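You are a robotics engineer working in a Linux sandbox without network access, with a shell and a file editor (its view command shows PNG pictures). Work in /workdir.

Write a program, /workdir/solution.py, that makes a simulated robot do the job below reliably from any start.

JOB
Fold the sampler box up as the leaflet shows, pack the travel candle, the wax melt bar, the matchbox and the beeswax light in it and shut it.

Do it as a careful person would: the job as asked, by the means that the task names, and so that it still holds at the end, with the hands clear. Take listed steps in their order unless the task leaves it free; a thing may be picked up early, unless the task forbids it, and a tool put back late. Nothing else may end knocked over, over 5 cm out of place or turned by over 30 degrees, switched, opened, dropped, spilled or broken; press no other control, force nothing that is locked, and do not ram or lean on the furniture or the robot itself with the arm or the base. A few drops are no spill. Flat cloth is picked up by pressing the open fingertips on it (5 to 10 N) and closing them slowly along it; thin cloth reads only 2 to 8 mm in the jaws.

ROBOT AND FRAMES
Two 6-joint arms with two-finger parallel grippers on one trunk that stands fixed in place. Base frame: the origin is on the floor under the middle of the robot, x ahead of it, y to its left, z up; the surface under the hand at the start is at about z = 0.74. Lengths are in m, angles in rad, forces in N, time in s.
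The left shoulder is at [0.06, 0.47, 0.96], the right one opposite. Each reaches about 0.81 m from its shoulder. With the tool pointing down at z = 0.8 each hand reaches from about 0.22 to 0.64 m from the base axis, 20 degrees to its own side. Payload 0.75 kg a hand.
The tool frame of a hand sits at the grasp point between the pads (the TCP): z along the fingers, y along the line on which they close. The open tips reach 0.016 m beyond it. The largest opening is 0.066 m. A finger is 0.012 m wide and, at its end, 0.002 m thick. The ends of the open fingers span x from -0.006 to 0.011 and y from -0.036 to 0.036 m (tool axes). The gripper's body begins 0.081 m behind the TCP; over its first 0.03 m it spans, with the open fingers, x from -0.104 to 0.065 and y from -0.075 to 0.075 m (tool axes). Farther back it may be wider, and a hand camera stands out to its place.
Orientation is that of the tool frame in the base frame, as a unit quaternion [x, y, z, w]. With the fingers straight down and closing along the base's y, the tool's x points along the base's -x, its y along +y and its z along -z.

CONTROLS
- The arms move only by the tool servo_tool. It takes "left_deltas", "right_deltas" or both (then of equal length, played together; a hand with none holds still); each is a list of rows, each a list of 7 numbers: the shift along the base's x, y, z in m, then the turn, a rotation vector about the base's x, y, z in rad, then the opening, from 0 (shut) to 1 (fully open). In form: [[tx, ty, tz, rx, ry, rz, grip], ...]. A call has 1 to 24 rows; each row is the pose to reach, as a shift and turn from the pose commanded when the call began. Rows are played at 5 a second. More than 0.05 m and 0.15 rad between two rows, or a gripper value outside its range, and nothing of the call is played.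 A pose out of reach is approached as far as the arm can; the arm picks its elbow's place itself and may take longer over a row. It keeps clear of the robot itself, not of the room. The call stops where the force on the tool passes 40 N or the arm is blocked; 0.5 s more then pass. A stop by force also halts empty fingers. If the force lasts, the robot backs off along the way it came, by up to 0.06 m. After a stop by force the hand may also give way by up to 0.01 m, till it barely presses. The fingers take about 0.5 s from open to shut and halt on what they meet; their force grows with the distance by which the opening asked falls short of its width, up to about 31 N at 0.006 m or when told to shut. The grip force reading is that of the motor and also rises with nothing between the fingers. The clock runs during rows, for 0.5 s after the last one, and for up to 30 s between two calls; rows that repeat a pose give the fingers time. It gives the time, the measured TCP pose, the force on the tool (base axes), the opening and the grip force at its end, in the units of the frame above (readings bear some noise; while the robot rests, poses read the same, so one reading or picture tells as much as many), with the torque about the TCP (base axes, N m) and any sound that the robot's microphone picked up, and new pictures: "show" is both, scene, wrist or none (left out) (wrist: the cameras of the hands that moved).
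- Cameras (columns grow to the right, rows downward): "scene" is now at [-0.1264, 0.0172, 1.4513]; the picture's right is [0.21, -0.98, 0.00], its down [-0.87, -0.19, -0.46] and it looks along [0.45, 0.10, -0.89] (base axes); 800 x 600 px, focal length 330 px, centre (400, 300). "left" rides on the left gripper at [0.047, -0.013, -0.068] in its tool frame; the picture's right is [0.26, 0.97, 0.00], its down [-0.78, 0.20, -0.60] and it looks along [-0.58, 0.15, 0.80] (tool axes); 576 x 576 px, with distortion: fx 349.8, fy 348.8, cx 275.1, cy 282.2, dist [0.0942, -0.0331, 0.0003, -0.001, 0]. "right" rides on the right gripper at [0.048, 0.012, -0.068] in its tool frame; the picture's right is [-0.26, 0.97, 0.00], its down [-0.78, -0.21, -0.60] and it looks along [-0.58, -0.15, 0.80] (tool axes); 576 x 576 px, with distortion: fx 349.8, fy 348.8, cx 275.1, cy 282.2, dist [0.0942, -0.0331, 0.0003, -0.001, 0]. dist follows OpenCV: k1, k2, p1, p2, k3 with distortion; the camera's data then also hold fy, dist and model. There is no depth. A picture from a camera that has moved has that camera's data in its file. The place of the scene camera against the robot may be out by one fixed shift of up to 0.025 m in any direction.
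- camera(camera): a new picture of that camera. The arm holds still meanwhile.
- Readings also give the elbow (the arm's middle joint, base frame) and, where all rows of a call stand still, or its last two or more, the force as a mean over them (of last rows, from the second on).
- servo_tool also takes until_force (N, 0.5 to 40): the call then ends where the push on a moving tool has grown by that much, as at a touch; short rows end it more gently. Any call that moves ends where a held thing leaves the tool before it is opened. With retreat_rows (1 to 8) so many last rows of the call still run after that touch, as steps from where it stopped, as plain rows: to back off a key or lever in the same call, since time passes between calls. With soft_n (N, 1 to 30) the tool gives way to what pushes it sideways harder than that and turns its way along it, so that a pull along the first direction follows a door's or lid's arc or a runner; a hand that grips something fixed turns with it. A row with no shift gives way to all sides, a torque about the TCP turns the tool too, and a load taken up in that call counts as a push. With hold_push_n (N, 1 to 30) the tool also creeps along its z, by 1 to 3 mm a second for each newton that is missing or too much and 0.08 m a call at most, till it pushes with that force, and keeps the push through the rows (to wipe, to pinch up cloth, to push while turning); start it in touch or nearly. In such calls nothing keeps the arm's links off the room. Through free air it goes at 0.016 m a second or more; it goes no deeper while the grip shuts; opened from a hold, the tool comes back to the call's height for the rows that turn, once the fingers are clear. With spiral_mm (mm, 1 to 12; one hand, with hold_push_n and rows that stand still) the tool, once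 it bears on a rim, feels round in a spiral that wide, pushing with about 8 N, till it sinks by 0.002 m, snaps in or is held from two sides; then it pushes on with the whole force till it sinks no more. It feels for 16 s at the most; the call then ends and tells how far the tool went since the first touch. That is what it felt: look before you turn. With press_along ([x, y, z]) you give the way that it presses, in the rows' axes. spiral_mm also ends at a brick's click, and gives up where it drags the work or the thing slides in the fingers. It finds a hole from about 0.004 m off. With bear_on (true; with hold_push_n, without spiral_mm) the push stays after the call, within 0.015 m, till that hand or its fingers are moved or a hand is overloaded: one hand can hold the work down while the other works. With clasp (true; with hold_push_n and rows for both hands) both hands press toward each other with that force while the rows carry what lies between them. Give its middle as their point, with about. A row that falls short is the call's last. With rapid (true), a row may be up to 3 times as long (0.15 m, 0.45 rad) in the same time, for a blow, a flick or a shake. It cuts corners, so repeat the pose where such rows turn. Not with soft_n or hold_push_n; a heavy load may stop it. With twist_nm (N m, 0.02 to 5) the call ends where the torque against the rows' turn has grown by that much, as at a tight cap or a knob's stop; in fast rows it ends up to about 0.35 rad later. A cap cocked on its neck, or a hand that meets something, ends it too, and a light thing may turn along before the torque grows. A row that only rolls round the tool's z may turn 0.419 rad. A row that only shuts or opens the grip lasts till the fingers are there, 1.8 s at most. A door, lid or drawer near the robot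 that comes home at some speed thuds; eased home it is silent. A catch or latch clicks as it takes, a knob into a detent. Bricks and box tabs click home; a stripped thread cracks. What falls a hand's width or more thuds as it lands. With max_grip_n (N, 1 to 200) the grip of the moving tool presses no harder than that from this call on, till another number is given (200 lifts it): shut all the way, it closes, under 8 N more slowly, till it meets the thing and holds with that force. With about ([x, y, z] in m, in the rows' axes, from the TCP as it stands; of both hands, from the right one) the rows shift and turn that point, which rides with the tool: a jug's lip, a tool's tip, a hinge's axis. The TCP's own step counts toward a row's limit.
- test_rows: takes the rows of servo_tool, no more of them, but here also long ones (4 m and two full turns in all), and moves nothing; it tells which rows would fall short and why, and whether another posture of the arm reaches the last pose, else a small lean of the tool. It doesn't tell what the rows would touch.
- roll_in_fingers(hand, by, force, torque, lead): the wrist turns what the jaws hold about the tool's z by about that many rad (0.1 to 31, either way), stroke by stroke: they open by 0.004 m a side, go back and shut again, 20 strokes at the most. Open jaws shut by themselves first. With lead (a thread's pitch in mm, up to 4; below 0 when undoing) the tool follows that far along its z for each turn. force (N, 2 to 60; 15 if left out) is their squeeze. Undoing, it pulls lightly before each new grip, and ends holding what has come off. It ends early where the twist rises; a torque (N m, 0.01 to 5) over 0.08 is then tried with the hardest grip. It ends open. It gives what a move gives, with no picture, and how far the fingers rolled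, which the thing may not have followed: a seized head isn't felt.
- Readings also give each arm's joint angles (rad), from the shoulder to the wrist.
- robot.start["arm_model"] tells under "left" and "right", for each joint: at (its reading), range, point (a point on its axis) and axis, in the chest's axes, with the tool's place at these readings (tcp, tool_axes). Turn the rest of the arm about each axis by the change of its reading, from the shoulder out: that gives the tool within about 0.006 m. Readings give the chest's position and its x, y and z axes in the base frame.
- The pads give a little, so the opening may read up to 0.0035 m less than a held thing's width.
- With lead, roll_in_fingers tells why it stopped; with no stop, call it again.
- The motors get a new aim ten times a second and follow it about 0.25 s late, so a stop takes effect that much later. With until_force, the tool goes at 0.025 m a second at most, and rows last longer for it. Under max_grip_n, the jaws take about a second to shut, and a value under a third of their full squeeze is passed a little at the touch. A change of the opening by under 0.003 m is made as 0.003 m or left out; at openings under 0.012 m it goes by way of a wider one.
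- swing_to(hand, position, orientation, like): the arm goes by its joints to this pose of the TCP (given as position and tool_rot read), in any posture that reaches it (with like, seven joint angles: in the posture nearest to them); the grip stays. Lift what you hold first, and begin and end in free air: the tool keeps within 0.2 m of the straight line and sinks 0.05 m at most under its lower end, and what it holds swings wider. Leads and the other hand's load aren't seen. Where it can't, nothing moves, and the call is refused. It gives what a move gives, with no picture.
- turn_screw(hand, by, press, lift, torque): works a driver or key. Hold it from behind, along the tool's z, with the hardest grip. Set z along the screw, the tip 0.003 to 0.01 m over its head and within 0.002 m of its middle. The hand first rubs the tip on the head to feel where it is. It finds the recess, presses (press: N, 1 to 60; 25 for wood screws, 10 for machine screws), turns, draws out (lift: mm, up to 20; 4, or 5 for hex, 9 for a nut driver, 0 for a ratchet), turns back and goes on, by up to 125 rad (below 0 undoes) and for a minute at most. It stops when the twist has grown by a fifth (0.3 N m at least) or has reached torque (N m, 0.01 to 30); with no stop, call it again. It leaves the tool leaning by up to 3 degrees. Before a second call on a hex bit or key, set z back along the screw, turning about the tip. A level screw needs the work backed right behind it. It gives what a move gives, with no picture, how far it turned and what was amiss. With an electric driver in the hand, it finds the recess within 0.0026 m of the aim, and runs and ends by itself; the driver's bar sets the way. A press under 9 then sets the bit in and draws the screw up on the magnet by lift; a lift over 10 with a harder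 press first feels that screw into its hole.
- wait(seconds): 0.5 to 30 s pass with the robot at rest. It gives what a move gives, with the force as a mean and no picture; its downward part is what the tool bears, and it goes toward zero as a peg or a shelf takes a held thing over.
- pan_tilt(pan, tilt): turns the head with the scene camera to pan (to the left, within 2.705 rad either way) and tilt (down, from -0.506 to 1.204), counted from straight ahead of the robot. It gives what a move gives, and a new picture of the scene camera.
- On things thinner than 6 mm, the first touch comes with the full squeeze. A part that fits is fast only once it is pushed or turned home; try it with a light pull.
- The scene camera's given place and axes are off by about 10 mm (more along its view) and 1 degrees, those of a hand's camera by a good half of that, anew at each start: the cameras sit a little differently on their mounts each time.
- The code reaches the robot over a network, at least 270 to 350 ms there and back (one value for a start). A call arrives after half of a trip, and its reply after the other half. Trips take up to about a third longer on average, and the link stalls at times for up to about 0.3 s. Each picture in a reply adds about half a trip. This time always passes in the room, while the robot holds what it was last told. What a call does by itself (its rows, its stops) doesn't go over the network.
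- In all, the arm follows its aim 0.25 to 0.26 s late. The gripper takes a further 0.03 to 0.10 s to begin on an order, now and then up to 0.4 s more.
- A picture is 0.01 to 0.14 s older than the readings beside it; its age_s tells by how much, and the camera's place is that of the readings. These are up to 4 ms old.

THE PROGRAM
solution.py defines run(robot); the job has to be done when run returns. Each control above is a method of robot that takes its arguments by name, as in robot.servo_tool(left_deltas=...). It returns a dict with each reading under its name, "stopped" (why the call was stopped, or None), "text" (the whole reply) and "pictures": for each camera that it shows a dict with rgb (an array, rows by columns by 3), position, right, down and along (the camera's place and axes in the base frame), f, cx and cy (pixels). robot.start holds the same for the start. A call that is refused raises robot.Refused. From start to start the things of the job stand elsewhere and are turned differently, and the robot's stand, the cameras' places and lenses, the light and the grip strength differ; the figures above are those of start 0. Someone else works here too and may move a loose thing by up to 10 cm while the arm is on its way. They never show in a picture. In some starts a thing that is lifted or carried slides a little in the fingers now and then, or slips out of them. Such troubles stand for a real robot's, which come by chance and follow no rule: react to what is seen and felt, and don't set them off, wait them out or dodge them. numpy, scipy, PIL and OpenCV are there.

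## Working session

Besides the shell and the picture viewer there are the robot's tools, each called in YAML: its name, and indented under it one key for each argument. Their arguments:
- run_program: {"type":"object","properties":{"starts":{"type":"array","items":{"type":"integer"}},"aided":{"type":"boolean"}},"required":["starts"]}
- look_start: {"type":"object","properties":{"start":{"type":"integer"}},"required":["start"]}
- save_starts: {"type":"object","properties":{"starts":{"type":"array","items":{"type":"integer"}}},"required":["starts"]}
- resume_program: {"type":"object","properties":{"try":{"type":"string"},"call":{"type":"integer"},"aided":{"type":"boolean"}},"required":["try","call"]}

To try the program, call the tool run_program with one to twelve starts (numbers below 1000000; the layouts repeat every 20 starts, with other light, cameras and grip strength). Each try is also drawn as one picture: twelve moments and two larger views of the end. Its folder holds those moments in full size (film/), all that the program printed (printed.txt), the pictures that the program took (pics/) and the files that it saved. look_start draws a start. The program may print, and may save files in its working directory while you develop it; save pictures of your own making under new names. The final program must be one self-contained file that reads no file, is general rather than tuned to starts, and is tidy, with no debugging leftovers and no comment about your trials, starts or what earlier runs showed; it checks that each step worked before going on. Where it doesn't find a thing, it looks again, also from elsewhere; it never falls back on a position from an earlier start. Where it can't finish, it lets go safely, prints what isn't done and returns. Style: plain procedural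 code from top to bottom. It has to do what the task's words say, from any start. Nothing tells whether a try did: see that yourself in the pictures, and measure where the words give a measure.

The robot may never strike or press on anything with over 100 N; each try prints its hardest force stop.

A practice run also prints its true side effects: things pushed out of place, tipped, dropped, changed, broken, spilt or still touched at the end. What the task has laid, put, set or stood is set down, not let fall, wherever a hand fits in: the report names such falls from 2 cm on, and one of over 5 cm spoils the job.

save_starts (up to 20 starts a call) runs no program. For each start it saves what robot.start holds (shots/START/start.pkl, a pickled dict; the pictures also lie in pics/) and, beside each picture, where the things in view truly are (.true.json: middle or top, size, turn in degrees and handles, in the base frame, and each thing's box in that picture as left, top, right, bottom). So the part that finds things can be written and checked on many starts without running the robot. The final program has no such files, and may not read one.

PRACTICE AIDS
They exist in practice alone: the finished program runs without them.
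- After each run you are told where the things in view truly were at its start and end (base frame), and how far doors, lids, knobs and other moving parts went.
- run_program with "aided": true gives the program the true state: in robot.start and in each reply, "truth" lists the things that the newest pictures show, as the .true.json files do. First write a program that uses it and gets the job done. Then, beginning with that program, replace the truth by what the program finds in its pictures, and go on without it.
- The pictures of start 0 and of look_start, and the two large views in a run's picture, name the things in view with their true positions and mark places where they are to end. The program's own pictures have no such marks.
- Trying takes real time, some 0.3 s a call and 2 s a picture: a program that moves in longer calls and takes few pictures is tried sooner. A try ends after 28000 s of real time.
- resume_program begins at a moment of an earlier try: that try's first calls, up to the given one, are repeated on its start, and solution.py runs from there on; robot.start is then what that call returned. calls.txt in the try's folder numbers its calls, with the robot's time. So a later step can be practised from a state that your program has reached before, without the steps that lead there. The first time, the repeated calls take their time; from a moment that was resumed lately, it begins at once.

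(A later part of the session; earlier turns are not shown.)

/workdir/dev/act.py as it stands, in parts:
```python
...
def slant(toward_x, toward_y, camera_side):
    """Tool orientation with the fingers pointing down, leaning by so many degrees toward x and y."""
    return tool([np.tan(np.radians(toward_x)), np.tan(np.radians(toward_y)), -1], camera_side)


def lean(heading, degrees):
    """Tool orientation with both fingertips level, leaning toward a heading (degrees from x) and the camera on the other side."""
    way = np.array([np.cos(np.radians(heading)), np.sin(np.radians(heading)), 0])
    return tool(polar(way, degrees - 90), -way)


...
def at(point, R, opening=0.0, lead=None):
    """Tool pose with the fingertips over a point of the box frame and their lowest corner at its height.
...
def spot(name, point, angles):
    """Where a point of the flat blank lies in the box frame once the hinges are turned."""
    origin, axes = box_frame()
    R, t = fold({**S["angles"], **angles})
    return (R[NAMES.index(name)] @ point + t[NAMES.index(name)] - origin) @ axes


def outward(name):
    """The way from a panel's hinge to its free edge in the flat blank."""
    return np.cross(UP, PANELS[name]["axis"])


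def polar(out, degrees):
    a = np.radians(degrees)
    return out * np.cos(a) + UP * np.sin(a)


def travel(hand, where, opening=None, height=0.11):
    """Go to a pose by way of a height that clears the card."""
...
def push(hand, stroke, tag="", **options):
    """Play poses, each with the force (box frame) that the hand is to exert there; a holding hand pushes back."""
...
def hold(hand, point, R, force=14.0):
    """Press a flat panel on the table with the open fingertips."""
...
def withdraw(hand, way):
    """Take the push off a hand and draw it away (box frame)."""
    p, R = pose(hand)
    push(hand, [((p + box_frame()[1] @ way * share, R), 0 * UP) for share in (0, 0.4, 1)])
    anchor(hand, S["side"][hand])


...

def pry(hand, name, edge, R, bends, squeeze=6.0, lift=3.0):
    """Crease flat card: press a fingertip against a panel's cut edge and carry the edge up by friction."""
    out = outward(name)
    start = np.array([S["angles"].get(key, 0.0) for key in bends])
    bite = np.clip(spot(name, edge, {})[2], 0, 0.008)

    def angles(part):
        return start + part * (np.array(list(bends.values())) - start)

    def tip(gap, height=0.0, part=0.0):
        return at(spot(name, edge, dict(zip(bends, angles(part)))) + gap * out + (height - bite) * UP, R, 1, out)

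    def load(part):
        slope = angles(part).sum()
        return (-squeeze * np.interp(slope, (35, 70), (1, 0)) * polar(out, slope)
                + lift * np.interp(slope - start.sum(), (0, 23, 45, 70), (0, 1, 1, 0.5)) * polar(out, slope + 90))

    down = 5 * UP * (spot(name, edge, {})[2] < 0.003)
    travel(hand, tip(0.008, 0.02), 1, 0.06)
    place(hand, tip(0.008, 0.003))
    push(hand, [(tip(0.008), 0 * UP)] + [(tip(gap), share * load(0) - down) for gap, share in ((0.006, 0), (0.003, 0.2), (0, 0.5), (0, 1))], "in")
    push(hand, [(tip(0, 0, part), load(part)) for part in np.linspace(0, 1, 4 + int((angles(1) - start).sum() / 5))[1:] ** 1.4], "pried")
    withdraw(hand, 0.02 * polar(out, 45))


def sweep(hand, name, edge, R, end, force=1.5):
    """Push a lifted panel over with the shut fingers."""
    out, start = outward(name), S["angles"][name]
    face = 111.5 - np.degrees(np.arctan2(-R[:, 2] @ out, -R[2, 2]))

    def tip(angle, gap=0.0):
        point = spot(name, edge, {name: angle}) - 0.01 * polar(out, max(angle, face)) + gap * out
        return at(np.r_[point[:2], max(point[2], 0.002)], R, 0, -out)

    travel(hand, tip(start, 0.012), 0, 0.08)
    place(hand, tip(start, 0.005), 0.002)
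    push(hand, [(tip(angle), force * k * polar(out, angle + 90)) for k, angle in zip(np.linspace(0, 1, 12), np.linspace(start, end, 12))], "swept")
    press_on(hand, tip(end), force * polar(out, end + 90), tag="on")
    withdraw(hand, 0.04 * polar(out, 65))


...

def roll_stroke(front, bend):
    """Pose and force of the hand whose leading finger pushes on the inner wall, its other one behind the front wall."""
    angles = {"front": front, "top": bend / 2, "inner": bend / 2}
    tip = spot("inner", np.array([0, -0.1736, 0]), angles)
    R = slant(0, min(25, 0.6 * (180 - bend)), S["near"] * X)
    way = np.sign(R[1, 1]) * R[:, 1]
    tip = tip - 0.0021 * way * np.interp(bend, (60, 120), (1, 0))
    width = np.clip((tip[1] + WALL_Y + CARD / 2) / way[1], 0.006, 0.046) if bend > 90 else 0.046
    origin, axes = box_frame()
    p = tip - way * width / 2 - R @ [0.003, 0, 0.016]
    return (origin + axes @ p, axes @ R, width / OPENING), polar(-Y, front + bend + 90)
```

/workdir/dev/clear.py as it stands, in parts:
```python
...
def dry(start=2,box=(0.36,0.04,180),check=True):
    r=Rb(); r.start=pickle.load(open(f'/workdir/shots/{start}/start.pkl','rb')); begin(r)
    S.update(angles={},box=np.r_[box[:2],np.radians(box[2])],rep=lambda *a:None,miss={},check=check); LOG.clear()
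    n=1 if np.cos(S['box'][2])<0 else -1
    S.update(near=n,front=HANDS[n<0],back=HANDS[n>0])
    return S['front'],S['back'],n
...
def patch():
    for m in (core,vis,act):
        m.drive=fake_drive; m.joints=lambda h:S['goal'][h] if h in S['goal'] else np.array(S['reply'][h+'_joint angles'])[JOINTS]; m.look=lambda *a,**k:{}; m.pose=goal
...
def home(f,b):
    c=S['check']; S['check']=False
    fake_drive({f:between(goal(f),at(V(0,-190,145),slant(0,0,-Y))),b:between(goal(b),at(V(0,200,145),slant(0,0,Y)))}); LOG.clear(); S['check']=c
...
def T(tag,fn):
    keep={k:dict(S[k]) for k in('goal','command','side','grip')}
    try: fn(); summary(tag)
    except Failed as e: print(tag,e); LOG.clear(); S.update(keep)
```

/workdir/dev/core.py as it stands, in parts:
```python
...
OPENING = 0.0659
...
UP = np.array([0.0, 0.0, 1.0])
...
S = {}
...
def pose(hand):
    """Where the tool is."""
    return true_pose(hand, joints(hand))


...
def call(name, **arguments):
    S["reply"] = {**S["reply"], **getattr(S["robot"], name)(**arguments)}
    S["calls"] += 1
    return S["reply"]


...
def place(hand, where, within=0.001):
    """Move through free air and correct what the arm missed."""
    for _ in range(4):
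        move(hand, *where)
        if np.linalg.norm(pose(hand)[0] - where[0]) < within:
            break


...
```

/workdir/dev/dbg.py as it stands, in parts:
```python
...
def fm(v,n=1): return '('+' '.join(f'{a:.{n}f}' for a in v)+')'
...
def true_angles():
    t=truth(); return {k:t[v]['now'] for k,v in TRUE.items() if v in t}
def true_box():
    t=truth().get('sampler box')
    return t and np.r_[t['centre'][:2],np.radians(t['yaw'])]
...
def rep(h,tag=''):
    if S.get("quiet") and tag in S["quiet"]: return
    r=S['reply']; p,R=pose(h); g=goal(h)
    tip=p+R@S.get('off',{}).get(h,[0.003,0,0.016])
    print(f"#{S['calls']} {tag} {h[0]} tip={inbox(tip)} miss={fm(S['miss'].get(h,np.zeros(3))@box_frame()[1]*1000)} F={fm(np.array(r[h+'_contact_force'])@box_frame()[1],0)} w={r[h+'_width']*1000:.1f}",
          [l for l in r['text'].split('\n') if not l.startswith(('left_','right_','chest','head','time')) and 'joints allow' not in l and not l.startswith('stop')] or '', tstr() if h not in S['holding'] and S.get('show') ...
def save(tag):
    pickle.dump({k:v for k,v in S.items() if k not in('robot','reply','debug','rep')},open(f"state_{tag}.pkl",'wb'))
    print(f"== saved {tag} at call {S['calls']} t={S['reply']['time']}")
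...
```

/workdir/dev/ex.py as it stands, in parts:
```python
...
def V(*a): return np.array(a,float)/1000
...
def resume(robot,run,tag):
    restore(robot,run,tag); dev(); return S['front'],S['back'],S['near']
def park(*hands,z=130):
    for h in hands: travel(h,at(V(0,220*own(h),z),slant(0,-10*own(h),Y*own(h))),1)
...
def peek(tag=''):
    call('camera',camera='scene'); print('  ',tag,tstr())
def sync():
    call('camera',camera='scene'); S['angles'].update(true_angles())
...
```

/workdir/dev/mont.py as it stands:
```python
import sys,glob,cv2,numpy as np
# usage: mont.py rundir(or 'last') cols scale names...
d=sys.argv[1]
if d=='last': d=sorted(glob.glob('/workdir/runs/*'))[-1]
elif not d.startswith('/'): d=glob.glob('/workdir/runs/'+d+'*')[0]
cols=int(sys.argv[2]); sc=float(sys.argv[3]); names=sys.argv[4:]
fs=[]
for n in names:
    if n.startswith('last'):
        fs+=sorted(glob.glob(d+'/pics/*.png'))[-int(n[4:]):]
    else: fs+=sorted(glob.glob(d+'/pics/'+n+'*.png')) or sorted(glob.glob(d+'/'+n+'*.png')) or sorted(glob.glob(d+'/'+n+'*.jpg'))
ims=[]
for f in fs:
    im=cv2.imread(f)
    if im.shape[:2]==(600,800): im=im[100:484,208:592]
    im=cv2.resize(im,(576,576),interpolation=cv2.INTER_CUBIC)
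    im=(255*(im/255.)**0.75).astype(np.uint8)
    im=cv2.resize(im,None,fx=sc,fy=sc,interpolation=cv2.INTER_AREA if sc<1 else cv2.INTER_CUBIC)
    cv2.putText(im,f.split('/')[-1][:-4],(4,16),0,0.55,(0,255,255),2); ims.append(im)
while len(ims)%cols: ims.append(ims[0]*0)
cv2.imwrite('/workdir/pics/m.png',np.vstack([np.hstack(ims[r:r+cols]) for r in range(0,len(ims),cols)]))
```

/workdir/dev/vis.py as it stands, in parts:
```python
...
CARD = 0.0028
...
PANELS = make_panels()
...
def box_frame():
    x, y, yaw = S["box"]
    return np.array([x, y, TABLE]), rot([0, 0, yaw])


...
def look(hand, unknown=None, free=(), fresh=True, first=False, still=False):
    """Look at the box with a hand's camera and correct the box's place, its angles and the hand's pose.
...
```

resume_program:
  try: "034_start2"
  call: 234
  aided: true

```text
start 2: the program ran to its end; ended at 543 s after 71 calls; force stops 0; side effects: sampler is still touched; picture: runs/035_start2/film.png
truly, at the start (base frame, m): sampler box middle [0.409, 0.002, 0.741], turned -174.0 degrees; travel candle middle [0.472, -0.392, 0.75], turned -117.0 degrees; sampler box inside top [0.409, 0.0, 0.743], turned -174.0 degrees; wax melt bar middle [0.298, -0.356, 0.749], turned -61.0 degrees; matchbox middle [0.671, -0.171, 0.748], turned 128.0 degrees; beeswax light middle [0.515, 0.232, 0.749], turned 166.0 degrees; sampler box right side middle [0.299, -0.009, 0.741], turned to 0.0 degrees (shut 90.0, open 0.0); sampler box front wall middle [0.398, 0.108, 0.741], turned to -0.0 degrees (shut 90.0, open 0.0); sampler box right front ear middle [0.288, 0.098, 0.741], turned to -0.0 degrees (shut 90.0, open 0.0); sampler box right lid wing middle [0.33, -0.218, 0.741], turned to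 0.0 degrees (shut 90.0, open 0.0); sampler box wall top middle [0.396, 0.135, 0.741], turned to -0.0 degrees (shut 90.0, open 0.0); sampler box lid middle [0.43, -0.204, 0.741], turned to 0.0 degrees (shut 90.0, open 0.0); sampler box inner wall middle [0.393, 0.163, 0.741], turned to 0.0 degrees (shut 90.0, open 0.0); sampler box right back ear middle [0.31, -0.114, 0.741], turned to 0.0 degrees (shut 90.0, open 0.0); sampler box back wall middle [0.42, -0.104, 0.741], turned to -0.0 degrees (shut 90.0, open 0.0); sampler box lid flap middle [0.44, -0.3, 0.741], turned to 0.0 degrees (shut 90.0, open 0.0)
truly, at the end (base frame, m): sampler box middle [0.384, -0.003, 0.741], turned 179.0 degrees; travel candle middle [0.472, -0.392, 0.75], turned -117.0 degrees; sampler box inside top [0.384, -0.004, 0.743], turned 179.0 degrees; wax melt bar middle [0.365, -0.427, 0.749], turned -88.0 degrees; matchbox middle [0.671, -0.171, 0.748], turned 128.0 degrees; beeswax light middle [0.419, 0.42, 0.749], turned 166.0 degrees; sampler box back wall middle [0.382, -0.109, 0.742], turned to 0.2 degrees (shut 90.0, open 0.0); sampler box left back ear middle [0.449, -0.09, 0.772], turned to 73.4 degrees (shut 90.0, open 0.0); sampler box right back ear middle [0.315, -0.086, 0.772], turned to 75.7 degrees (shut 90.0, open 0.0); sampler box left side middle [0.476, -0.004, 0.765], turned to 75.1 degrees (shut 90.0, open 0.0); sampler box right side middle [0.291, -0.001, 0.765], turned to 74.9 degrees (shut 90.0, open 0.0); sampler box left front ear middle [0.451, 0.082, 0.772], turned to 75.2 degrees (shut 90.0, open 0.0); sampler box right front ear middle [0.32, 0.084, 0.773], turned to 75.2 degrees (shut 90.0, open 0.0); sampler box front wall middle [0.386, 0.104, 0.742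], turned to 0.9 degrees (shut 90.0, open 0.0); sampler box inner wall middle [0.387, 0.159, 0.743], turned to -0.1 degrees (shut 90.0, open 0.0); sampler box wall top middle [0.386, 0.132, 0.742], turned to -0.3 degrees (shut 90.0, open 0.0)
truly, parts that move: sampler box right side turns from 90 (shut) to 0 (open) degrees: 0 at the start, 0 to 83.1 on the way, 74.9 at the end; sampler box front wall turns from 90 (shut) to 0 (open) degrees: -0 at the start, -0 to 0.9 on the way, 0.9 at the end; sampler box right front ear turns from 90 (shut) to 0 (open) degrees: -0 at the start, -0 to 75.4 on the way, 75.2 at the end; sampler box right lid wing turns from 90 (shut) to 0 (open) degrees: 0 at the start, 0 to 0.2 on the way, 0.2 at the end; sampler box wall top turns from 90 (shut) to 0 (open) degrees: -0 at the start, -0.3 to -0 on the way, -0.3 at the end; sampler box lid turns from 90 (shut) to 0 (open) degrees: 0 at the start, -0.1 to 0.1 on the way, -0.1 at the end; sampler box inner wall turns from 90 (shut) to 0 (open) degrees: 0 at the start, -0.1 to 0.4 on the way, -0.1 at the end; sampler box right back ear turns from 90 (shut) to 0 (open) degrees: 0 at the start, -1.1 to 141.2 on the way, 75.7 at the end
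believed [ 3.84718464e-01  7.34239983e-04 -3.14886602e+00]
#246 look r 0.95 rot=(0.0 0.1 0.9) d=(-0.8 -1.4 -0.1)  TRUE bear+=76 box=(390 2 1) 178
believed [ 3.83641750e-01  2.65270945e-04 -3.15089206e+00]
#256 look r 0.95 rot=(-0.0 -0.0 0.8) d=(0.3 0.2 -0.2)  TRUE bear+=76 fear-=75 box=(387 -1 1) 178
believed [ 3.80520870e-01 -9.10542996e-04 -3.14742375e+00]
#266 look r 0.95 rot=(-0.0 -0.0 0.6) d=(0.2 0.4 -0.0)  TRUE bear+=76 fear-=75 box=(384 -2 1) 179
#268 look l 0.83 rot=(-0.0 0.2 0.2) d=(-0.3 1.3 0.3)  TRUE fear+=75 fear-=75 box=(384 -2 1) 179
#272 look r 0.95 rot=(-0.0 0.0 -0.2) d=(-0.9 -1.9 0.0)  TRUE fear+=75 fear-=75 box=(383 -1 1) 179
#283 look r 0.94 rot=(0.0 0.0 0.0) d=(0.4 -0.1 0.0) bear-=74[36, 48] side-=75[52, 52] TRUE fear+=75 fear-=75 box=(383 -1 1) 179
   ears TRUE bear+=76 bear-=75 box=(384 -2 1) 179
== saved a at call 286 t=506.9
#288 look r 0.90 rot=(-0.2 0.2 -0.1) d=(-1.2 -0.7 1.3)  TRUE side+=75 fear+=75 bear+=76 side-=75 fear-=75 bear-=75 box=(384 -2 1) 179
#294 look l 0.97 rot=(-0.2 -0.2 0.4) d=(-1.4 1.8 0.5) fear+=73[39, 42] fear-=73[43, 51] side+=74[35, 35] side-=74[52, 52] TRUE side+=75 fear+=75 bear+=76 side-=75 fear-=75 bear-=73 box=(384 -1 0) 179
== saved b at call 294 t=518.4
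#301 pried l tip=(7.1 -81.2 102.5) miss=(0.7 0.1 -2.1) F=(5 -6 -0) w=66.0  TRUE side+=75 fear+=75 bear+=76 side-=75 fear-=75 bear-=73 box=(384 -2 0) 179
#301 pried r tip=(-1.3 34.8 6.8) miss=(-11.1 -12.5 26.6) F=(-3 -7 22) w=66.0  
   pried TRUE side+=75 fear+=75 bear+=76 side-=75 fear-=75 bear-=73 box=(384 -3 0) 179
== saved c at call 305 t=541.6
== saved z at call 305 t=541.6
```

```bash
cd /workdir; python3 dev/mont.py last 3 0.8 fit294 last5
```

```text
(no output)
```

View /workdir/pics/m.png

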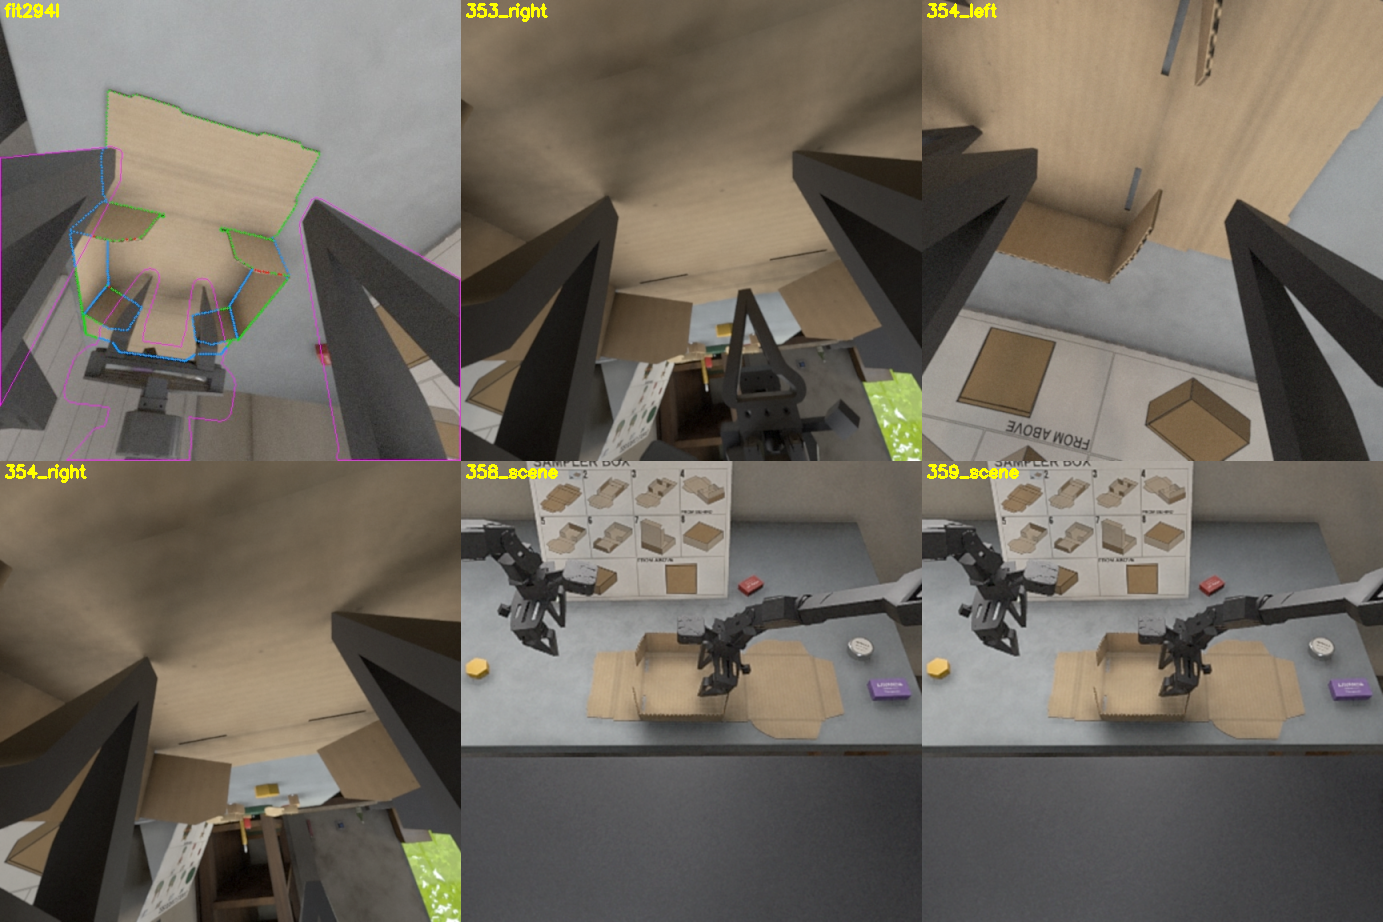

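```bash
cd /workdir; python3 - <<'E'
s=open('dev/act.py').read()
a=s.index('    down = 5 * UP'); b=s.index('    withdraw(hand, 0.02 * polar(out, 45))')
s=s[:a]+'''    down = 3 * UP * (spot(name, edge, {})[2] < 0.003)
    travel(hand, tip(0.006, 0.02), 1, 0.06)
    place(hand, tip(0.006, 0.003))
    push(hand, [(tip(0.006), 0 * UP)] + [(tip(gap), share * load(0) - down) for gap, share in ((0.005, 0), (0.003, 0.2), (0, 0.6), (0, 1))], "in")
    print("      edge gap", np.round((pose(hand)[0] - tip(0)[0]) @ box_frame()[1] * 1000, 1))
    push(hand, [(tip(0), load(0) - share * down) for share in (0.6, 0.3, 0)], "in")
    print("      edge gap", np.round((pose(hand)[0] - tip(0)[0]) @ box_frame()[1] * 1000, 1))
    push(hand, [(tip(0, 0, part), load(part)) for part in np.linspace(0, 1, 4 + int((angles(1) - start).sum() / 5))[1:] ** 1.4], "pried")
'''+s[b:]
open('dev/act.py','w').write(s)
s=open('dev/dbg.py').read()
s=s.replace('''    if S.get("quiet") and tag in S["quiet"]: return''','''    if tag in S.get("quiet",()) or (h in S['holding'] and not S.get('loud')): return''')
open('dev/dbg.py','w').write(s)
E
cat > solution.py <<'E'
import sys; sys.path.insert(0,'/workdir/dev')
from ex import *
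@guarded
def run(robot):
    f,b,n=resume(robot,'035','b'); S['quiet']=()
    for k in range(2):
        pry(f,'inner',V(0,-185.8,0),slant(0,8,X*n),{'front':70},6,1.5); park(f); sync(); peek('pried'); 
        look(f,free=['front'])
        if S['angles']['front']>20: break
    save('c')
    a0=S['angles']['front']
    w,F=roll_stroke(a0-8,0); travel(f,w[:2],w[2],0.1)
    push(f,[(roll_stroke(a,0)[0],0*UP) for a in np.linspace(a0-8,90,8)],'up')
    for t in (20,40,60,80,100,120):
        push(f,[(roll_stroke(90,a)[0],1.5*roll_stroke(90,a)[1]) for a in np.linspace(t-20,t,4)[1:]],f'roll {t}')
E
```

```text
(no output)
```

resume_program:
  try: "035_start2"
  call: 294
  aided: true

```text
start 2: the program ran to its end; ended at 589 s after 32 calls; force stops 1, the hardest at 42 N; side effects: sampler is still touched; sampler front is still touched; picture: runs/036_start2/film.png
truly, at the start (base frame, m): sampler box middle [0.409, 0.002, 0.741], turned -174.0 degrees; travel candle middle [0.472, -0.392, 0.75], turned -117.0 degrees; sampler box inside top [0.409, 0.0, 0.743], turned -174.0 degrees; wax melt bar middle [0.298, -0.356, 0.749], turned -61.0 degrees; matchbox middle [0.671, -0.171, 0.748], turned 128.0 degrees; beeswax light middle [0.515, 0.232, 0.749], turned 166.0 degrees; sampler box right side middle [0.299, -0.009, 0.741], turned to 0.0 degrees (shut 90.0, open 0.0); sampler box front wall middle [0.398, 0.108, 0.741], turned to -0.0 degrees (shut 90.0, open 0.0); sampler box right front ear middle [0.288, 0.098, 0.741], turned to -0.0 degrees (shut 90.0, open 0.0); sampler box right lid wing middle [0.33, -0.218, 0.741], turned to 0.0 degrees (shut 90.0, open 0.0); sampler box wall top middle [0.396, 0.135, 0.741], turned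 to -0.0 degrees (shut 90.0, open 0.0); sampler box lid middle [0.43, -0.204, 0.741], turned to 0.0 degrees (shut 90.0, open 0.0); sampler box inner wall middle [0.393, 0.163, 0.741], turned to 0.0 degrees (shut 90.0, open 0.0); sampler box right back ear middle [0.31, -0.114, 0.741], turned to 0.0 degrees (shut 90.0, open 0.0); sampler box back wall middle [0.42, -0.104, 0.741], turned to -0.0 degrees (shut 90.0, open 0.0); sampler box lid flap middle [0.44, -0.3, 0.741], turned to 0.0 degrees (shut 90.0, open 0.0)
truly, at the end (base frame, m): sampler box middle [0.386, -0.015, 0.741], turned 176.0 degrees; travel candle middle [0.472, -0.392, 0.75], turned -117.0 degrees; sampler box inside top [0.386, -0.016, 0.743], turned 176.0 degrees; wax melt bar middle [0.365, -0.427, 0.749], turned -88.0 degrees; matchbox middle [0.671, -0.171, 0.748], turned 128.0 degrees; beeswax light middle [0.419, 0.42, 0.749], turned 166.0 degrees; sampler box front wall middle [0.393, 0.082, 0.761], turned to 50.4 degrees (shut 90.0, open 0.0); sampler box wall top middle [0.395, 0.099, 0.783], turned to 18.8 degrees (shut 90.0, open 0.0); sampler box inner wall middle [0.395, 0.106, 0.809], turned to 7.2 degrees (shut 90.0, open 0.0); sampler box right front ear middle [0.326, 0.076, 0.774], turned to 75.4 degrees (shut 90.0, open 0.0); sampler box left front ear middle [0.459, 0.066, 0.774], turned to 75.4 degrees (shut 90.0, open 0.0); sampler box back wall middle [0.379, -0.121, 0.741], turned to 0.1 degrees (shut 90.0, open 0.0); sampler box right back ear middle [0.312, -0.095, 0.773], turned to 75.2 degrees (shut 90.0, open 0.0); sampler box left side middle [0.48, -0.021, 0.765], turned to 72.2 degrees (shut 90.0, open 0.0); sampler box right side middle [0.293, -0.008, 0.765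], turned to 72.1 degrees (shut 90.0, open 0.0); sampler box lid middle [0.371, -0.221, 0.742], turned to -0.1 degrees (shut 90.0, open 0.0)
truly, parts that move: sampler box right side turns from 90 (shut) to 0 (open) degrees: 0 at the start, 0 to 75 on the way, 72.1 at the end; sampler box front wall turns from 90 (shut) to 0 (open) degrees: -0 at the start, -0 to 73 on the way, 50.4 at the end; sampler box right front ear turns from 90 (shut) to 0 (open) degrees: -0 at the start, -0 to 83.4 on the way, 75.4 at the end; sampler box right lid wing turns from 90 (shut) to 0 (open) degrees: 0 at the start, 0 to 0.2 on the way, 0.2 at the end; sampler box wall top turns from 90 (shut) to 0 (open) degrees: -0 at the start, -0.3 to 34.2 on the way, 18.8 at the end; sampler box lid turns from 90 (shut) to 0 (open) degrees: 0 at the start, -0.1 to 0.1 on the way, -0.1 at the end; sampler box inner wall turns from 90 (shut) to 0 (open) degrees: 0 at the start, -1.6 to 13.1 on the way, 7.2 at the end; sampler box right back ear turns from 90 (shut) to 0 (open) degrees: 0 at the start, 0 to 75.9 on the way, 75.2 at the end
side-=75 fear-=75 bear-=73 box=(384 -3 0) 179
#307 look l 0.87 rot=(0.1 -0.0 0.1) d=(0.2 1.4 0.2) front=1[17, 17] TRUE top=2 inner=-2 side+=75 fear+=75 bear+=75 side-=75 fear-=75 bear-=73 box=(384 -3 0) 179
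#311 in l tip=(7.1 -150.2 6.3) miss=(-6.8 -13.9 0.6) F=(4 -16 -4) w=66.0  TRUE top=2 inner=-2 side+=75 fear+=75 bear+=75 side-=75 fear-=75 bear-=73 box=(383 -4 0) 179
      edge gap [2.  0.8 1.3]
#312 in l tip=(6.9 -149.7 7.2) miss=(-5.3 -15.5 -2.2) F=(1 -17 -2) w=66.0  TRUE top=3 side+=75 fear+=75 bear+=75 side-=75 fear-=75 bear-=73 box=(383 -4 0) 179
      edge gap [1.8 1.3 2.2]
#313 pried l tip=(6.9 -83.0 103.8) miss=(0.5 -2.2 0.5) F=(6 -6 0) w=66.0  TRUE front=18 top=7 side+=75 fear+=75 bear+=75 side-=75 fear-=75 bear-=73 box=(383 -4 0) 179
   pried TRUE front=18 top=7 side+=75 fear+=75 bear+=75 side-=75 fear-=75 bear-=73 box=(383 -4 0) 179
#318 look l 0.85 rot=(-0.4 -0.0 -0.1) d=(0.6 0.2 -2.3) front=17[16, 16] TRUE front=18 top=7 side+=75 fear+=75 bear+=75 side-=75 fear-=75 bear-=73 box=(383 -4 0) 179
== saved c at call 318 t=567.0
stopped: stopped in row 4 (left hand): the force on the tool passed its limit at 42 N (the readings are from after the stop); the commanded pose is now the measured one
#320 up l tip=(-1.4 -201.1 9.2) miss=(-1.1 -5.8 4.8) F=(1 -1 3) w=45.2  TRUE front=8 top=6 side+=75 fear+=75 bear+=75 side-=75 fear-=75 bear-=73 box=(383 -5 0) 179
#321 roll 20 l tip=(1.6 -94.1 79.0) miss=(-0.8 -5.3 -2.6) F=(4 -7 3) w=46.2  TRUE front=40 top=30 inner=12 side+=75 fear+=75 bear+=75 side-=75 fear-=75 bear-=73 box=(386 -15 0) 176
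#322 roll 40 l tip=(1.0 -82.6 72.9) miss=(-1.3 -4.9 -1.5) F=(5 -9 4) w=46.2  TRUE front=48 top=34 inner=13 side+=75 fear+=75 bear+=75 side-=75 fear-=75 bear-=73 box=(386 -15 0) 176
#323 roll 60 l tip=(-2.7 -75.0 62.9) miss=(-4.4 -5.3 -0.7) F=(5 -10 6) w=46.2  TRUE front=59 top=31 inner=10 side+=73 fear+=78 bear+=75 side-=73 fear-=78 bear-=73 box=(386 -15 0) 176
#324 roll 80 l tip=(-2.1 -65.1 62.9) miss=(-3.2 -0.4 12.0) F=(10 -13 20) w=45.9  TRUE front=71 top=25 inner=8 side+=72 fear+=83 bear+=75 side-=72 fear-=83 bear-=73 box=(386 -15 0) 176
#325 roll 100 l tip=(-1.3 -60.1 41.1) miss=(-1.8 4.2 3.8) F=(1 -4 3) w=46.2  TRUE front=73 top=19 inner=7 side+=72 fear+=83 bear+=75 side-=72 fear-=83 bear-=73 box=(386 -15 0) 176
#326 roll 120 l tip=(1.7 -68.7 21.7) miss=(1.8 -2.0 -3.3) F=(-2 1 3) w=43.2  TRUE front=51 top=19 inner=7 side+=72 fear+=75 bear+=75 side-=72 fear-=75 box=(386 -15 0) 176
== saved z at call 326 t=588.0
```

```bash
cd /workdir; head -7 runs/036_start2/printed.txt | cut -c1-140
cat > solution.py <<'E'
import sys; sys.path.insert(0,'/workdir/dev')
from ex import *
@guarded
def run(robot):
    f,b,n=resume(robot,'035','b'); S['quiet']=()
    name='inner'; out=outward(name); edge=V(0,-185.8,0); hand=f
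    for ln,down,sq,ret in ((8,7,6,0),(8,7,8,0),(14,7,7,0),(20,7,7,0),(8,5,6,0),(3,7,7,0),(8,10,8,0)):
        R=slant(0,ln,X*n)
        def tip(gap,h=0.0): return at(edge+gap*out+h*UP,R,1,out)
        def gap(): return np.round((pose(hand)[0] - tip(0)[0]) @ box_frame()[1] * 1000, 1)
        travel(hand,tip(0.007,0.02),1,0.04); place(hand,tip(0.007,0.004))
        push(hand,[(tip(0.007),0*UP),(tip(0.007),-down*UP)]); g0=gap()
        push(hand,[(tip(g),-k*sq*out-down*UP) for g,k in ((0.004,0.2),(0,0.6),(0,1))]); g1=gap()
        push(hand,[(tip(0),-sq*out-0.4*down*UP)]+[(tip(0,h),-sq*out) for h in (0.001,0.005,0.012)],show='wrist') if 0 else None
        push(hand,[(tip(0),-sq*out-0.4*down*UP)]+[(tip(0,h),-sq*out) for h in (0.001,0.005,0.012)]); g2=gap()
        call('camera',camera='scene'); t=true_angles()
        print(ln,down,sq,'|',g0,g1,g2,[t.get(k) for k in('front','top','inner')],fm(true_box()[:2]*1000,0))
        withdraw(hand,0.015*out+0.003*UP); S['box'][:2]=true_box()[:2]
E
```

```text
#300 in l tip=(6.3 -151.1 6.2) miss=(-7.6 -14.9 0.4) F=(1 -16 -0) w=66.0  TRUE side+=75 fear+=75 bear+=76 side-=75 fear-=75 bear-=73 box=(38
      edge gap [ 1.2 -0.2  1.2]
#301 in l tip=(6.1 -150.8 6.6) miss=(-6.0 -16.7 -2.8) F=(5 -21 -1) w=66.0  TRUE side+=75 fear+=75 bear+=76 side-=75 fear-=75 bear-=73 box=(3
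      edge gap [1.  0.1 1.6]
#302 pried l tip=(6.0 -83.0 103.7) miss=(-0.5 -1.7 -0.9) F=(5 -6 0) w=66.0  TRUE top=2 inner=-2 side+=75 fear+=75 bear+=75 side-=75 fear-=75
   pried TRUE top=2 inner=-2 side+=75 fear+=75 bear+=75 side-=75 fear-=75 bear-=73 box=(384 -3 0) 179
#307 look l 0.87 rot=(0.1 -0.0 0.1) d=(0.2 1.4 0.2) front=1[17, 17] TRUE top=2 inner=-2 side+=75 fear+=75 bear+=75 side-=75 fear-=75 bear-=7
```

resume_program:
  try: "035_start2"
  call: 294
  aided: true

```text
start 2: the program ran to its end; ended at 617 s after 67 calls; force stops 0; side effects: sampler is still touched; picture: runs/037_start2/film.png
truly, at the start (base frame, m): sampler box middle [0.409, 0.002, 0.741], turned -174.0 degrees; travel candle middle [0.472, -0.392, 0.75], turned -117.0 degrees; sampler box inside top [0.409, 0.0, 0.743], turned -174.0 degrees; wax melt bar middle [0.298, -0.356, 0.749], turned -61.0 degrees; matchbox middle [0.671, -0.171, 0.748], turned 128.0 degrees; beeswax light middle [0.515, 0.232, 0.749], turned 166.0 degrees; sampler box right side middle [0.299, -0.009, 0.741], turned to 0.0 degrees (shut 90.0, open 0.0); sampler box front wall middle [0.398, 0.108, 0.741], turned to -0.0 degrees (shut 90.0, open 0.0); sampler box right front ear middle [0.288, 0.098, 0.741], turned to -0.0 degrees (shut 90.0, open 0.0); sampler box right lid wing middle [0.33, -0.218, 0.741], turned to 0.0 degrees (shut 90.0, open 0.0); sampler box wall top middle [0.396, 0.135, 0.741], turned to -0.0 degrees (shut 90.0, open 0.0); sampler box lid middle [0.43, -0.204, 0.741], turned to 0.0 degrees (shut 90.0, open 0.0); sampler box inner wall middle [0.393, 0.163, 0.741], turned to 0.0 degrees (shut 90.0, open 0.0); sampler box right back ear middle [0.31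, -0.114, 0.741], turned to 0.0 degrees (shut 90.0, open 0.0); sampler box back wall middle [0.42, -0.104, 0.741], turned to -0.0 degrees (shut 90.0, open 0.0); sampler box lid flap middle [0.44, -0.3, 0.741], turned to 0.0 degrees (shut 90.0, open 0.0)
truly, at the end (base frame, m): sampler box middle [0.382, -0.006, 0.741], turned 179.0 degrees; travel candle middle [0.472, -0.392, 0.75], turned -117.0 degrees; sampler box inside top [0.382, -0.007, 0.743], turned 179.0 degrees; wax melt bar middle [0.365, -0.427, 0.749], turned -88.0 degrees; matchbox middle [0.671, -0.171, 0.748], turned 128.0 degrees; beeswax light middle [0.419, 0.42, 0.749], turned 166.0 degrees; sampler box inner wall middle [0.384, 0.156, 0.743], turned to 1.1 degrees (shut 90.0, open 0.0); sampler box wall top middle [0.384, 0.128, 0.742], turned to 1.1 degrees (shut 90.0, open 0.0); sampler box front wall middle [0.384, 0.101, 0.742], turned to 0.6 degrees (shut 90.0, open 0.0); sampler box back wall middle [0.381, -0.112, 0.742], turned to 0.3 degrees (shut 90.0, open 0.0); sampler box left back ear middle [0.448, -0.093, 0.772], turned to 73.3 degrees (shut 90.0, open 0.0); sampler box right back ear middle [0.314, -0.09, 0.772], turned to 75.4 degrees (shut 90.0, open 0.0); sampler box left side middle [0.475, -0.007, 0.765], turned to 75.1 degrees (shut 90.0, open 0.0); sampler box right front ear middle [0.318, 0.081, 0.773], turned to 75.1 degrees (shut 90.0, open 0.0); sampler box right side middle [0.289, -0.004, 0.765], turned to 74.9 degrees (shut 90.0, open 0.0); sampler box left front ear middle [0.449, 0.079, 0.772], turned to 75.1 degrees (shut 90.0, open 0.0)
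truly, parts that move: sampler box right side turns from 90 (shut) to 0 (open) degrees: 0 at the start, 0 to 74.9 on the way, 74.9 at the end; sampler box front wall turns from 90 (shut) to 0 (open) degrees: -0 at the start, -0 to 3.4 on the way, 0.6 at the end; sampler box right front ear turns from 90 (shut) to 0 (open) degrees: -0 at the start, -0 to 75.2 on the way, 75.1 at the end; sampler box right lid wing turns from 90 (shut) to 0 (open) degrees: 0 at the start, 0 to 0 on the way, 0 at the end; sampler box wall top turns from 90 (shut) to 0 (open) degrees: -0 at the start, -0.3 to 7.8 on the way, 1.1 at the end; sampler box lid turns from 90 (shut) to 0 (open) degrees: 0 at the start, -0.1 to 0 on the way, -0.1 at the end; sampler box inner wall turns from 90 (shut) to 0 (open) degrees: 0 at the start, -0.1 to 7.6 on the way, 1.1 at the end; sampler box right back ear turns from 90 (shut) to 0 (open) degrees: 0 at the start, 0 to 75.7 on the way, 75.4 at the end
8 7 6 | [ 1.1 -8.3  0.6] [2.3 0.1 1.1] [2.7 0.6 8.3] [3.0, 1.4, 1.1] (384 -2)
8 7 8 | [-0.3 -7.1  0.6] [2.5 1.8 1.5] [ 2.1  2.9 13.4] [1.4, 7.8, 7.6] (383 -4)
14 7 7 | [ 0.5 -7.6  0.7] [3.2 1.1 1.1] [ 3.3  1.7 10.8] [3.4, 3.5, 3.2] (383 -4)
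20 7 7 | [-0.  -8.2  0.2] [1.3 2.  1.3] [ 1.1  2.6 10.1] [3.1, 3.5, 3.2] (383 -4)
8 5 6 | [ 1.7 -7.6  0.6] [ 1.9 -0.1  1.2] [1.9 0.5 8.9] [3.1, 3.4, 3.0] (383 -5)
3 7 7 | [-0.8 -7.4  1. ] [ 1.8 -0.3  1.5] [ 1.8  0.4 10.1] [3.1, 3.8, 3.5] (382 -5)
8 10 8 | [-0.1 -8.4  0.6] [1.8 0.9 1.1] [1.7 1.7 9.9] [1.4, 6.0, 5.8] (382 -6)
== saved z at call 361 t=616.4
```

```bash
cd /workdir; python3 - <<'E'
s=open('dev/act.py').read()
a=s.index('    down = 3 * UP'); b=s.index('    withdraw(hand, 0.02 * polar(out, 45))')
s=s[:a]+'''    down = 6 * UP * (spot(name, edge, {})[2] < 0.008)
    travel(hand, tip(0.007, 0.02), 1, 0.06)
    place(hand, tip(0.007, 0.004))
    push(hand, [(tip(0.007), 0 * UP)] + [(tip(gap), share * load(0) - down) for gap, share in ((0.007, 0), (0.004, 0.2), (0, 0.6), (0, 1))], "in")
    push(hand, [(tip(0), load(0) - 0.4 * down)]
         + [(tip(0, 0, part), load(part)) for part in np.linspace(0, 1, 4 + int((angles(1) - start).sum() / 6))[1:] ** 1.5], "pried")
'''+s[b:]
i=s.index('def roll_stroke')
s=s[:i]+'''def roll_stroke(front, bend, gap=0.0):
    """Pose and force of the hand whose leading finger pushes on the inner wall, its other one behind the front wall."""
    top = np.interp(bend, (0, 100, 180), (0, 62, 90))
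    angles, slope = {"front": front, "top": top, "inner": bend - top}, front + bend
    tip = spot("inner", np.array([0, -0.1858, 0]), angles) - 0.015 * polar(-Y, max(slope, 97)) - gap * Y
    R = slant(0, min(25, 0.6 * (180 - bend)), S["near"] * X)
    way = np.sign(R[1, 1]) * R[:, 1]
    tip = tip - 0.0021 * way * np.interp(slope, (150, 210), (1, 0))
    normal = polar(-Y, front + 90)
    width = np.clip(((tip - PANELS["front"]["point"]) @ normal + CARD / 2) / (way @ normal), 0.006, 0.046) if bend > 90 else 0.046
    origin, axes = box_frame()
    p = tip - way * width / 2 - R @ [0.003, 0, 0.016]
    return (origin + axes @ p, axes @ R, width / OPENING), polar(-Y, slope + 90)
'''
open('dev/act.py','w').write(s)
E
cat > solution.py <<'E'
import sys; sys.path.insert(0,'/workdir/dev')
from ex import *
@guarded
def run(robot):
    f,b,n=resume(robot,'036','c'); S['quiet']=('in',); sync()
    pry(f,'inner',V(0,-185.8,0),slant(0,20,X*n),{'front':70,'top':25,'inner':10},3,1.5); park(f); sync(); peek('pried'); 
    look(f,free=['front']); sync(); save('c')
    A=S['angles']; a0,t0=A['front'],A['top']+A['inner']
    w,F=roll_stroke(a0,t0,0.015); travel(f,w[:2],w[2],0.1)
    last=(a0,t0)
    for nxt in ((55,40),(63,60),(70,80),(76,100),(84,120),(90,140)):
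        st=[roll_stroke(*a) for a in np.linspace(last,nxt,4)[1:]]; last=nxt
        push(f,[(w,1.5*F) for w,F in st],f'roll {nxt}')
    save('d')
E
```

```text
(no output)
```

resume_program:
  try: "036_start2"
  call: 318
  aided: true

```text
start 2: the program ran to its end; ended at 607 s after 18 calls; force stops 0; side effects: sampler is still touched; sampler front is still touched; picture: runs/038_start2/film.png
truly, at the start (base frame, m): sampler box middle [0.409, 0.002, 0.741], turned -174.0 degrees; travel candle middle [0.472, -0.392, 0.75], turned -117.0 degrees; sampler box inside top [0.409, 0.0, 0.743], turned -174.0 degrees; wax melt bar middle [0.298, -0.356, 0.749], turned -61.0 degrees; matchbox middle [0.671, -0.171, 0.748], turned 128.0 degrees; beeswax light middle [0.515, 0.232, 0.749], turned 166.0 degrees; sampler box right side middle [0.299, -0.009, 0.741], turned to 0.0 degrees (shut 90.0, open 0.0); sampler box front wall middle [0.398, 0.108, 0.741], turned to -0.0 degrees (shut 90.0, open 0.0); sampler box right front ear middle [0.288, 0.098, 0.741], turned to -0.0 degrees (shut 90.0, open 0.0); sampler box right lid wing middle [0.33, -0.218, 0.741], turned to 0.0 degrees (shut 90.0, open 0.0); sampler box wall top middle [0.396, 0.135, 0.741], turned to -0.0 degrees (shut 90.0, open 0.0); sampler box lid middle [0.43, -0.204, 0.741], turned to 0.0 degrees (shut 90.0, open 0.0); sampler box inner wall middle [0.393, 0.163, 0.741], turned to 0.0 degrees (shut 90.0, open 0.0); sampler box right back ear middle [0.31, -0.114, 0.741], turned to 0.0 degrees (shut 90.0, open 0.0); sampler box back wall middle [0.42, -0.104, 0.741], turned to -0.0 degrees (shut 90.0, open 0.0); sampler box lid flap middle [0.44, -0.3, 0.741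], turned to 0.0 degrees (shut 90.0, open 0.0)
truly, at the end (base frame, m): sampler box middle [0.383, -0.005, 0.741], turned 179.0 degrees; travel candle middle [0.472, -0.392, 0.75], turned -117.0 degrees; sampler box inside top [0.383, -0.007, 0.743], turned 179.0 degrees; wax melt bar middle [0.365, -0.427, 0.749], turned -88.0 degrees; matchbox middle [0.671, -0.171, 0.748], turned 128.0 degrees; beeswax light middle [0.419, 0.42, 0.749], turned 166.0 degrees; sampler box wall top middle [0.385, 0.054, 0.789], turned to 16.1 degrees (shut 90.0, open 0.0); sampler box front wall middle [0.385, 0.066, 0.764], turned to 113.9 degrees (shut 90.0, open 0.0); sampler box inner wall middle [0.384, 0.036, 0.81], turned to 1.5 degrees (shut 90.0, open 0.0); sampler box back wall middle [0.381, -0.111, 0.742], turned to 0.2 degrees (shut 90.0, open 0.0); sampler box left front ear middle [0.474, 0.044, 0.769], turned to 154.1 degrees (shut 90.0, open 0.0); sampler box right back ear middle [0.304, -0.088, 0.776], turned to 75.3 degrees (shut 90.0, open 0.0); sampler box left side middle [0.483, -0.008, 0.762], turned to 57.3 degrees (shut 90.0, open 0.0); sampler box right front ear middle [0.296, 0.049, 0.769], turned to 154.1 degrees (shut 90.0, open 0.0); sampler box right side middle [0.284, -0.003, 0.762], turned to 57.4 degrees (shut 90.0, open 0.0); sampler box lid middle [0.378, -0.212, 0.742], turned to -0.2 degrees (shut 90.0, open 0.0)
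truly, parts that move: sampler box right side turns from 90 (shut) to 0 (open) degrees: 0 at the start, 0 to 74.9 on the way, 57.4 at the end; sampler box front wall turns from 90 (shut) to 0 (open) degrees: -0 at the start, -0 to 113.9 on the way, 113.9 at the end; sampler box right front ear turns from 90 (shut) to 0 (open) degrees: -0 at the start, -0 to 154.1 on the way, 154.1 at the end; sampler box right lid wing turns from 90 (shut) to 0 (open) degrees: 0 at the start, 0 to 0 on the way, 0 at the end; sampler box wall top turns from 90 (shut) to 0 (open) degrees: -0 at the start, -0.3 to 17.1 on the way, 16.1 at the end; sampler box lid turns from 90 (shut) to 0 (open) degrees: 0 at the start, -0.2 to 0 on the way, -0.2 at the end; sampler box inner wall turns from 90 (shut) to 0 (open) degrees: 0 at the start, -1.6 to 5.8 on the way, 1.5 at the end; sampler box right back ear turns from 90 (shut) to 0 (open) degrees: 0 at the start, 0 to 75.7 on the way, 75.3 at the end
#323 pried l tip=(4.6 -52.0 106.0) miss=(-1.8 -0.2 0.2) F=(5 -7 0) w=66.0  TRUE front=79 top=16 inner=6 side+=72 fear+=86 bear+=75 side-=72 fear-=86 bear-=73 box=(383 -5 0) 179
   pried TRUE front=39 top=8 side+=72 fear+=75 bear+=75 side-=72 fear-=75 bear-=73 box=(383 -5 0) 179
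#328 look l 0.58 rot=(0.2 -0.7 -0.4) d=(-0.7 -15.8 0.3) front=39[0, 8] TRUE front=39 top=8 side+=72 fear+=75 bear+=75 side-=72 fear-=75 bear-=73 box=(383 -5 0) 179
== saved c at call 329 t=587.7
#331 roll (55, 40) l tip=(1.3 -127.1 71.6) miss=(-0.4 1.6 -0.8) F=(5 -5 2) w=45.9  TRUE front=59 top=12 inner=3 side+=72 fear+=77 bear+=75 side-=72 fear-=77 bear-=73 box=(383 -5 0) 179
#332 roll (63, 60) l tip=(2.9 -105.2 68.8) miss=(0.8 0.6 -1.2) F=(5 -5 1) w=45.6  TRUE front=71 top=13 inner=4 side+=71 fear+=82 bear+=75 side-=72 fear-=82 bear-=73 box=(383 -5 0) 179
#333 roll (70, 80) l tip=(-0.5 -88.2 59.4) miss=(-2.2 0.8 -0.0) F=(4 -5 3) w=45.6  TRUE front=86 top=12 inner=3 side+=71 fear+=88 bear+=75 side-=72 fear-=88 bear-=73 box=(383 -5 0) 179
#334 roll (76, 100) l tip=(-3.4 -75.7 46.9) miss=(-4.4 0.2 0.8) F=(6 -10 6) w=39.1  TRUE front=97 top=12 inner=2 side+=71 fear+=114 bear+=75 side-=71 fear-=114 bear-=73 box=(383 -5 0) 179
#335 roll (84, 120) l tip=(-3.9 -65.2 44.0) miss=(-3.8 5.3 13.9) F=(10 -12 19) w=39.8  TRUE front=107 top=17 side+=67 fear+=153 bear+=75 side-=67 fear-=152 bear-=73 box=(383 -5 0) 179
#336 roll (90, 140) l tip=(-4.3 -58.1 43.2) miss=(-3.1 13.1 24.8) F=(13 -9 22) w=34.7  TRUE front=112 top=16 side+=60 fear+=154 bear+=75 side-=60 fear-=154 box=(383 -5 0) 179
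== saved d at call 336 t=606.8
== saved z at call 336 t=606.8
```

```bash
cd /workdir; python3 - <<'E'
s=open('dev/act.py').read()
a=s.index('def pry('); b=s.index('def sweep(')
s=s[:a]+'''def pry(hand, name, edge, R, bends, squeeze=6.0, lift=3.0, parts=1):
    """Crease flat card: press a fingertip against a panel's cut edge and carry the edge up by friction."""
    out, root = outward(name), PANELS[next(iter(bends))]["point"]
    start, end = np.array([S["angles"].get(key, 0.0) for key in bends]), np.array(list(bends.values()))
    height = spot(name, edge, {})[2]

    def tip(gap, above=0.0, part=0.0):
        angles = start + part * (end - start)
        bite = np.interp(angles.sum(), (50, 90), (np.clip(height, 0, 0.008), 0.011))
        point = spot(name, edge, dict(zip(bends, angles))) - bite * polar(out, max(90, angles.sum()))
        return at(point + gap * out + above * UP, R, 1, out)

    def load(part):
        angles = start + part * (end - start)
        chord = spot(name, edge, dict(zip(bends, angles))) - root
        slope = np.degrees(np.arctan2(chord[2], chord @ out))
        return (-squeeze * np.interp(slope, (35, 70), (1, 0)) * polar(out, slope)
                + lift * np.interp((angles - start).sum(), (0, 23, 45, 70), (0, 1, 1, 0.6)) * polar(out, slope + 90))

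    down = 6 * UP * (height < 0.008)
    travel(hand, tip(0.007, 0.02), 1, 0.06)
    place(hand, tip(0.007, 0.004))
    push(hand, [(tip(0.007), 0 * UP)] + [(tip(gap), share * load(0) - down) for gap, share in ((0.007, 0), (0.004, 0.2), (0, 0.6), (0, 1))], "in")
    stroke = [(tip(0), load(0) - 0.4 * down)] + [(tip(0, 0, part), load(part)) for part in np.linspace(0, 1, 4 + int((end - start).sum() / 6))[1:] ** 1.5]
    for k in np.array_split(range(len(stroke)), parts):
        push(hand, [stroke[i] for i in k], "pried")
    withdraw(hand, 0.02 * polar(out, 45))


'''+s[b:]
open('dev/act.py','w').write(s)
E
cat > solution.py <<'E'
import sys; sys.path.insert(0,'/workdir/dev')
from ex import *
@guarded
def run(robot):
    f,b,n=resume(robot,'036','c'); S['quiet']=('in',); sync()
    pry(f,'inner',V(0,-185.8,0),slant(0,8,X*n),{'front':12,'top':75,'inner':50},5,2.5,parts=4); park(f); sync(); peek('pried'); 
    save('c')
    A=S['angles']; a0,t0=A['front'],A['top']+A['inner']
    w,F=roll_stroke(a0,t0,0.015); travel(f,w[:2],w[2],0.1)
    last=(a0,t0)
    for nxt in ((35,85),(50,100),(70,110),(85,125),(90,140)):
        st=[roll_stroke(*a) for a in np.linspace(last,nxt,4)[1:]]; last=nxt
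        push(f,[(w,1.5*F) for w,F in st],f'roll {nxt}')
    save('d')
E
python3 - <<'E'
import sys; sys.path.insert(0,'/workdir/dev')
import clear; from clear import *
clear.patch(); from act import *; import act
f,b,n=dry(2,(0.383,-0.005,179)); home(f,b)
S['angles']={('side',n):74,('side',-n):74,**{(e+' ear',s):75 for e in('front','back') for s in(1,-1)},'front':18,'top':7}
T('hold',lambda:hold(b,V(0,35,2.8),lean(-90,28)))
T('pry',lambda:pry(f,'inner',V(0,-185.8,0),slant(0,8,X*n),{'front':12,'top':75,'inner':50},5,2.5))
o,B=box_frame()
for a in ((10,55),(20,70),(35,85),(50,100),(60,105),(70,110),(85,125),(90,140),(90,160),(90,180)):
    (p,R,g),F=roll_stroke(*a); print(a,[np.round(((p+R@[0.003,s*g*OPENING/2,0.016]-o)@B)[1:]*1000) for s in(1,-1)],round(g*66))
E
```

```text
hold | card r=16(('back ear', -1))
pry | card r=11(('back ear', -1)) hands=2(rail/d405)
(10, 55) [array([-202.,   23.]), array([-160.,   42.])] 46
(20, 70) [array([-178.,   37.]), array([-136.,   57.])] 46
(35, 85) [array([-150.,   46.]), array([-109.,   65.])] 46
(50, 100) [array([-120.,   46.]), array([-84.,  62.])] 40
(60, 105) [array([-107.,   43.]), array([-72.,  59.])] 39
(70, 110) [array([-96.,  37.]), array([-61.,  53.])] 38
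(85, 125) [array([-85.,  22.]), array([-50.,  38.])] 38
(90, 140) [array([-83.,  14.]), array([-52.,  28.])] 33
(90, 160) [array([-83.,  16.]), array([-62.,  21.])] 21
(90, 180) [array([-83.,  17.]), array([-73.,  17.])] 10
```

```bash
cd /workdir; sed -i 's/slant(0,8,X\*n),{.front.:12/slant(0,22,X*n),{"front":12/' solution.py; grep -n pry solution.py
```

```text
6:    pry(f,'inner',V(0,-185.8,0),slant(0,22,X*n),{"front":12,'top':75,'inner':50},5,2.5,parts=4); park(f); sync(); peek('pried'); 
```

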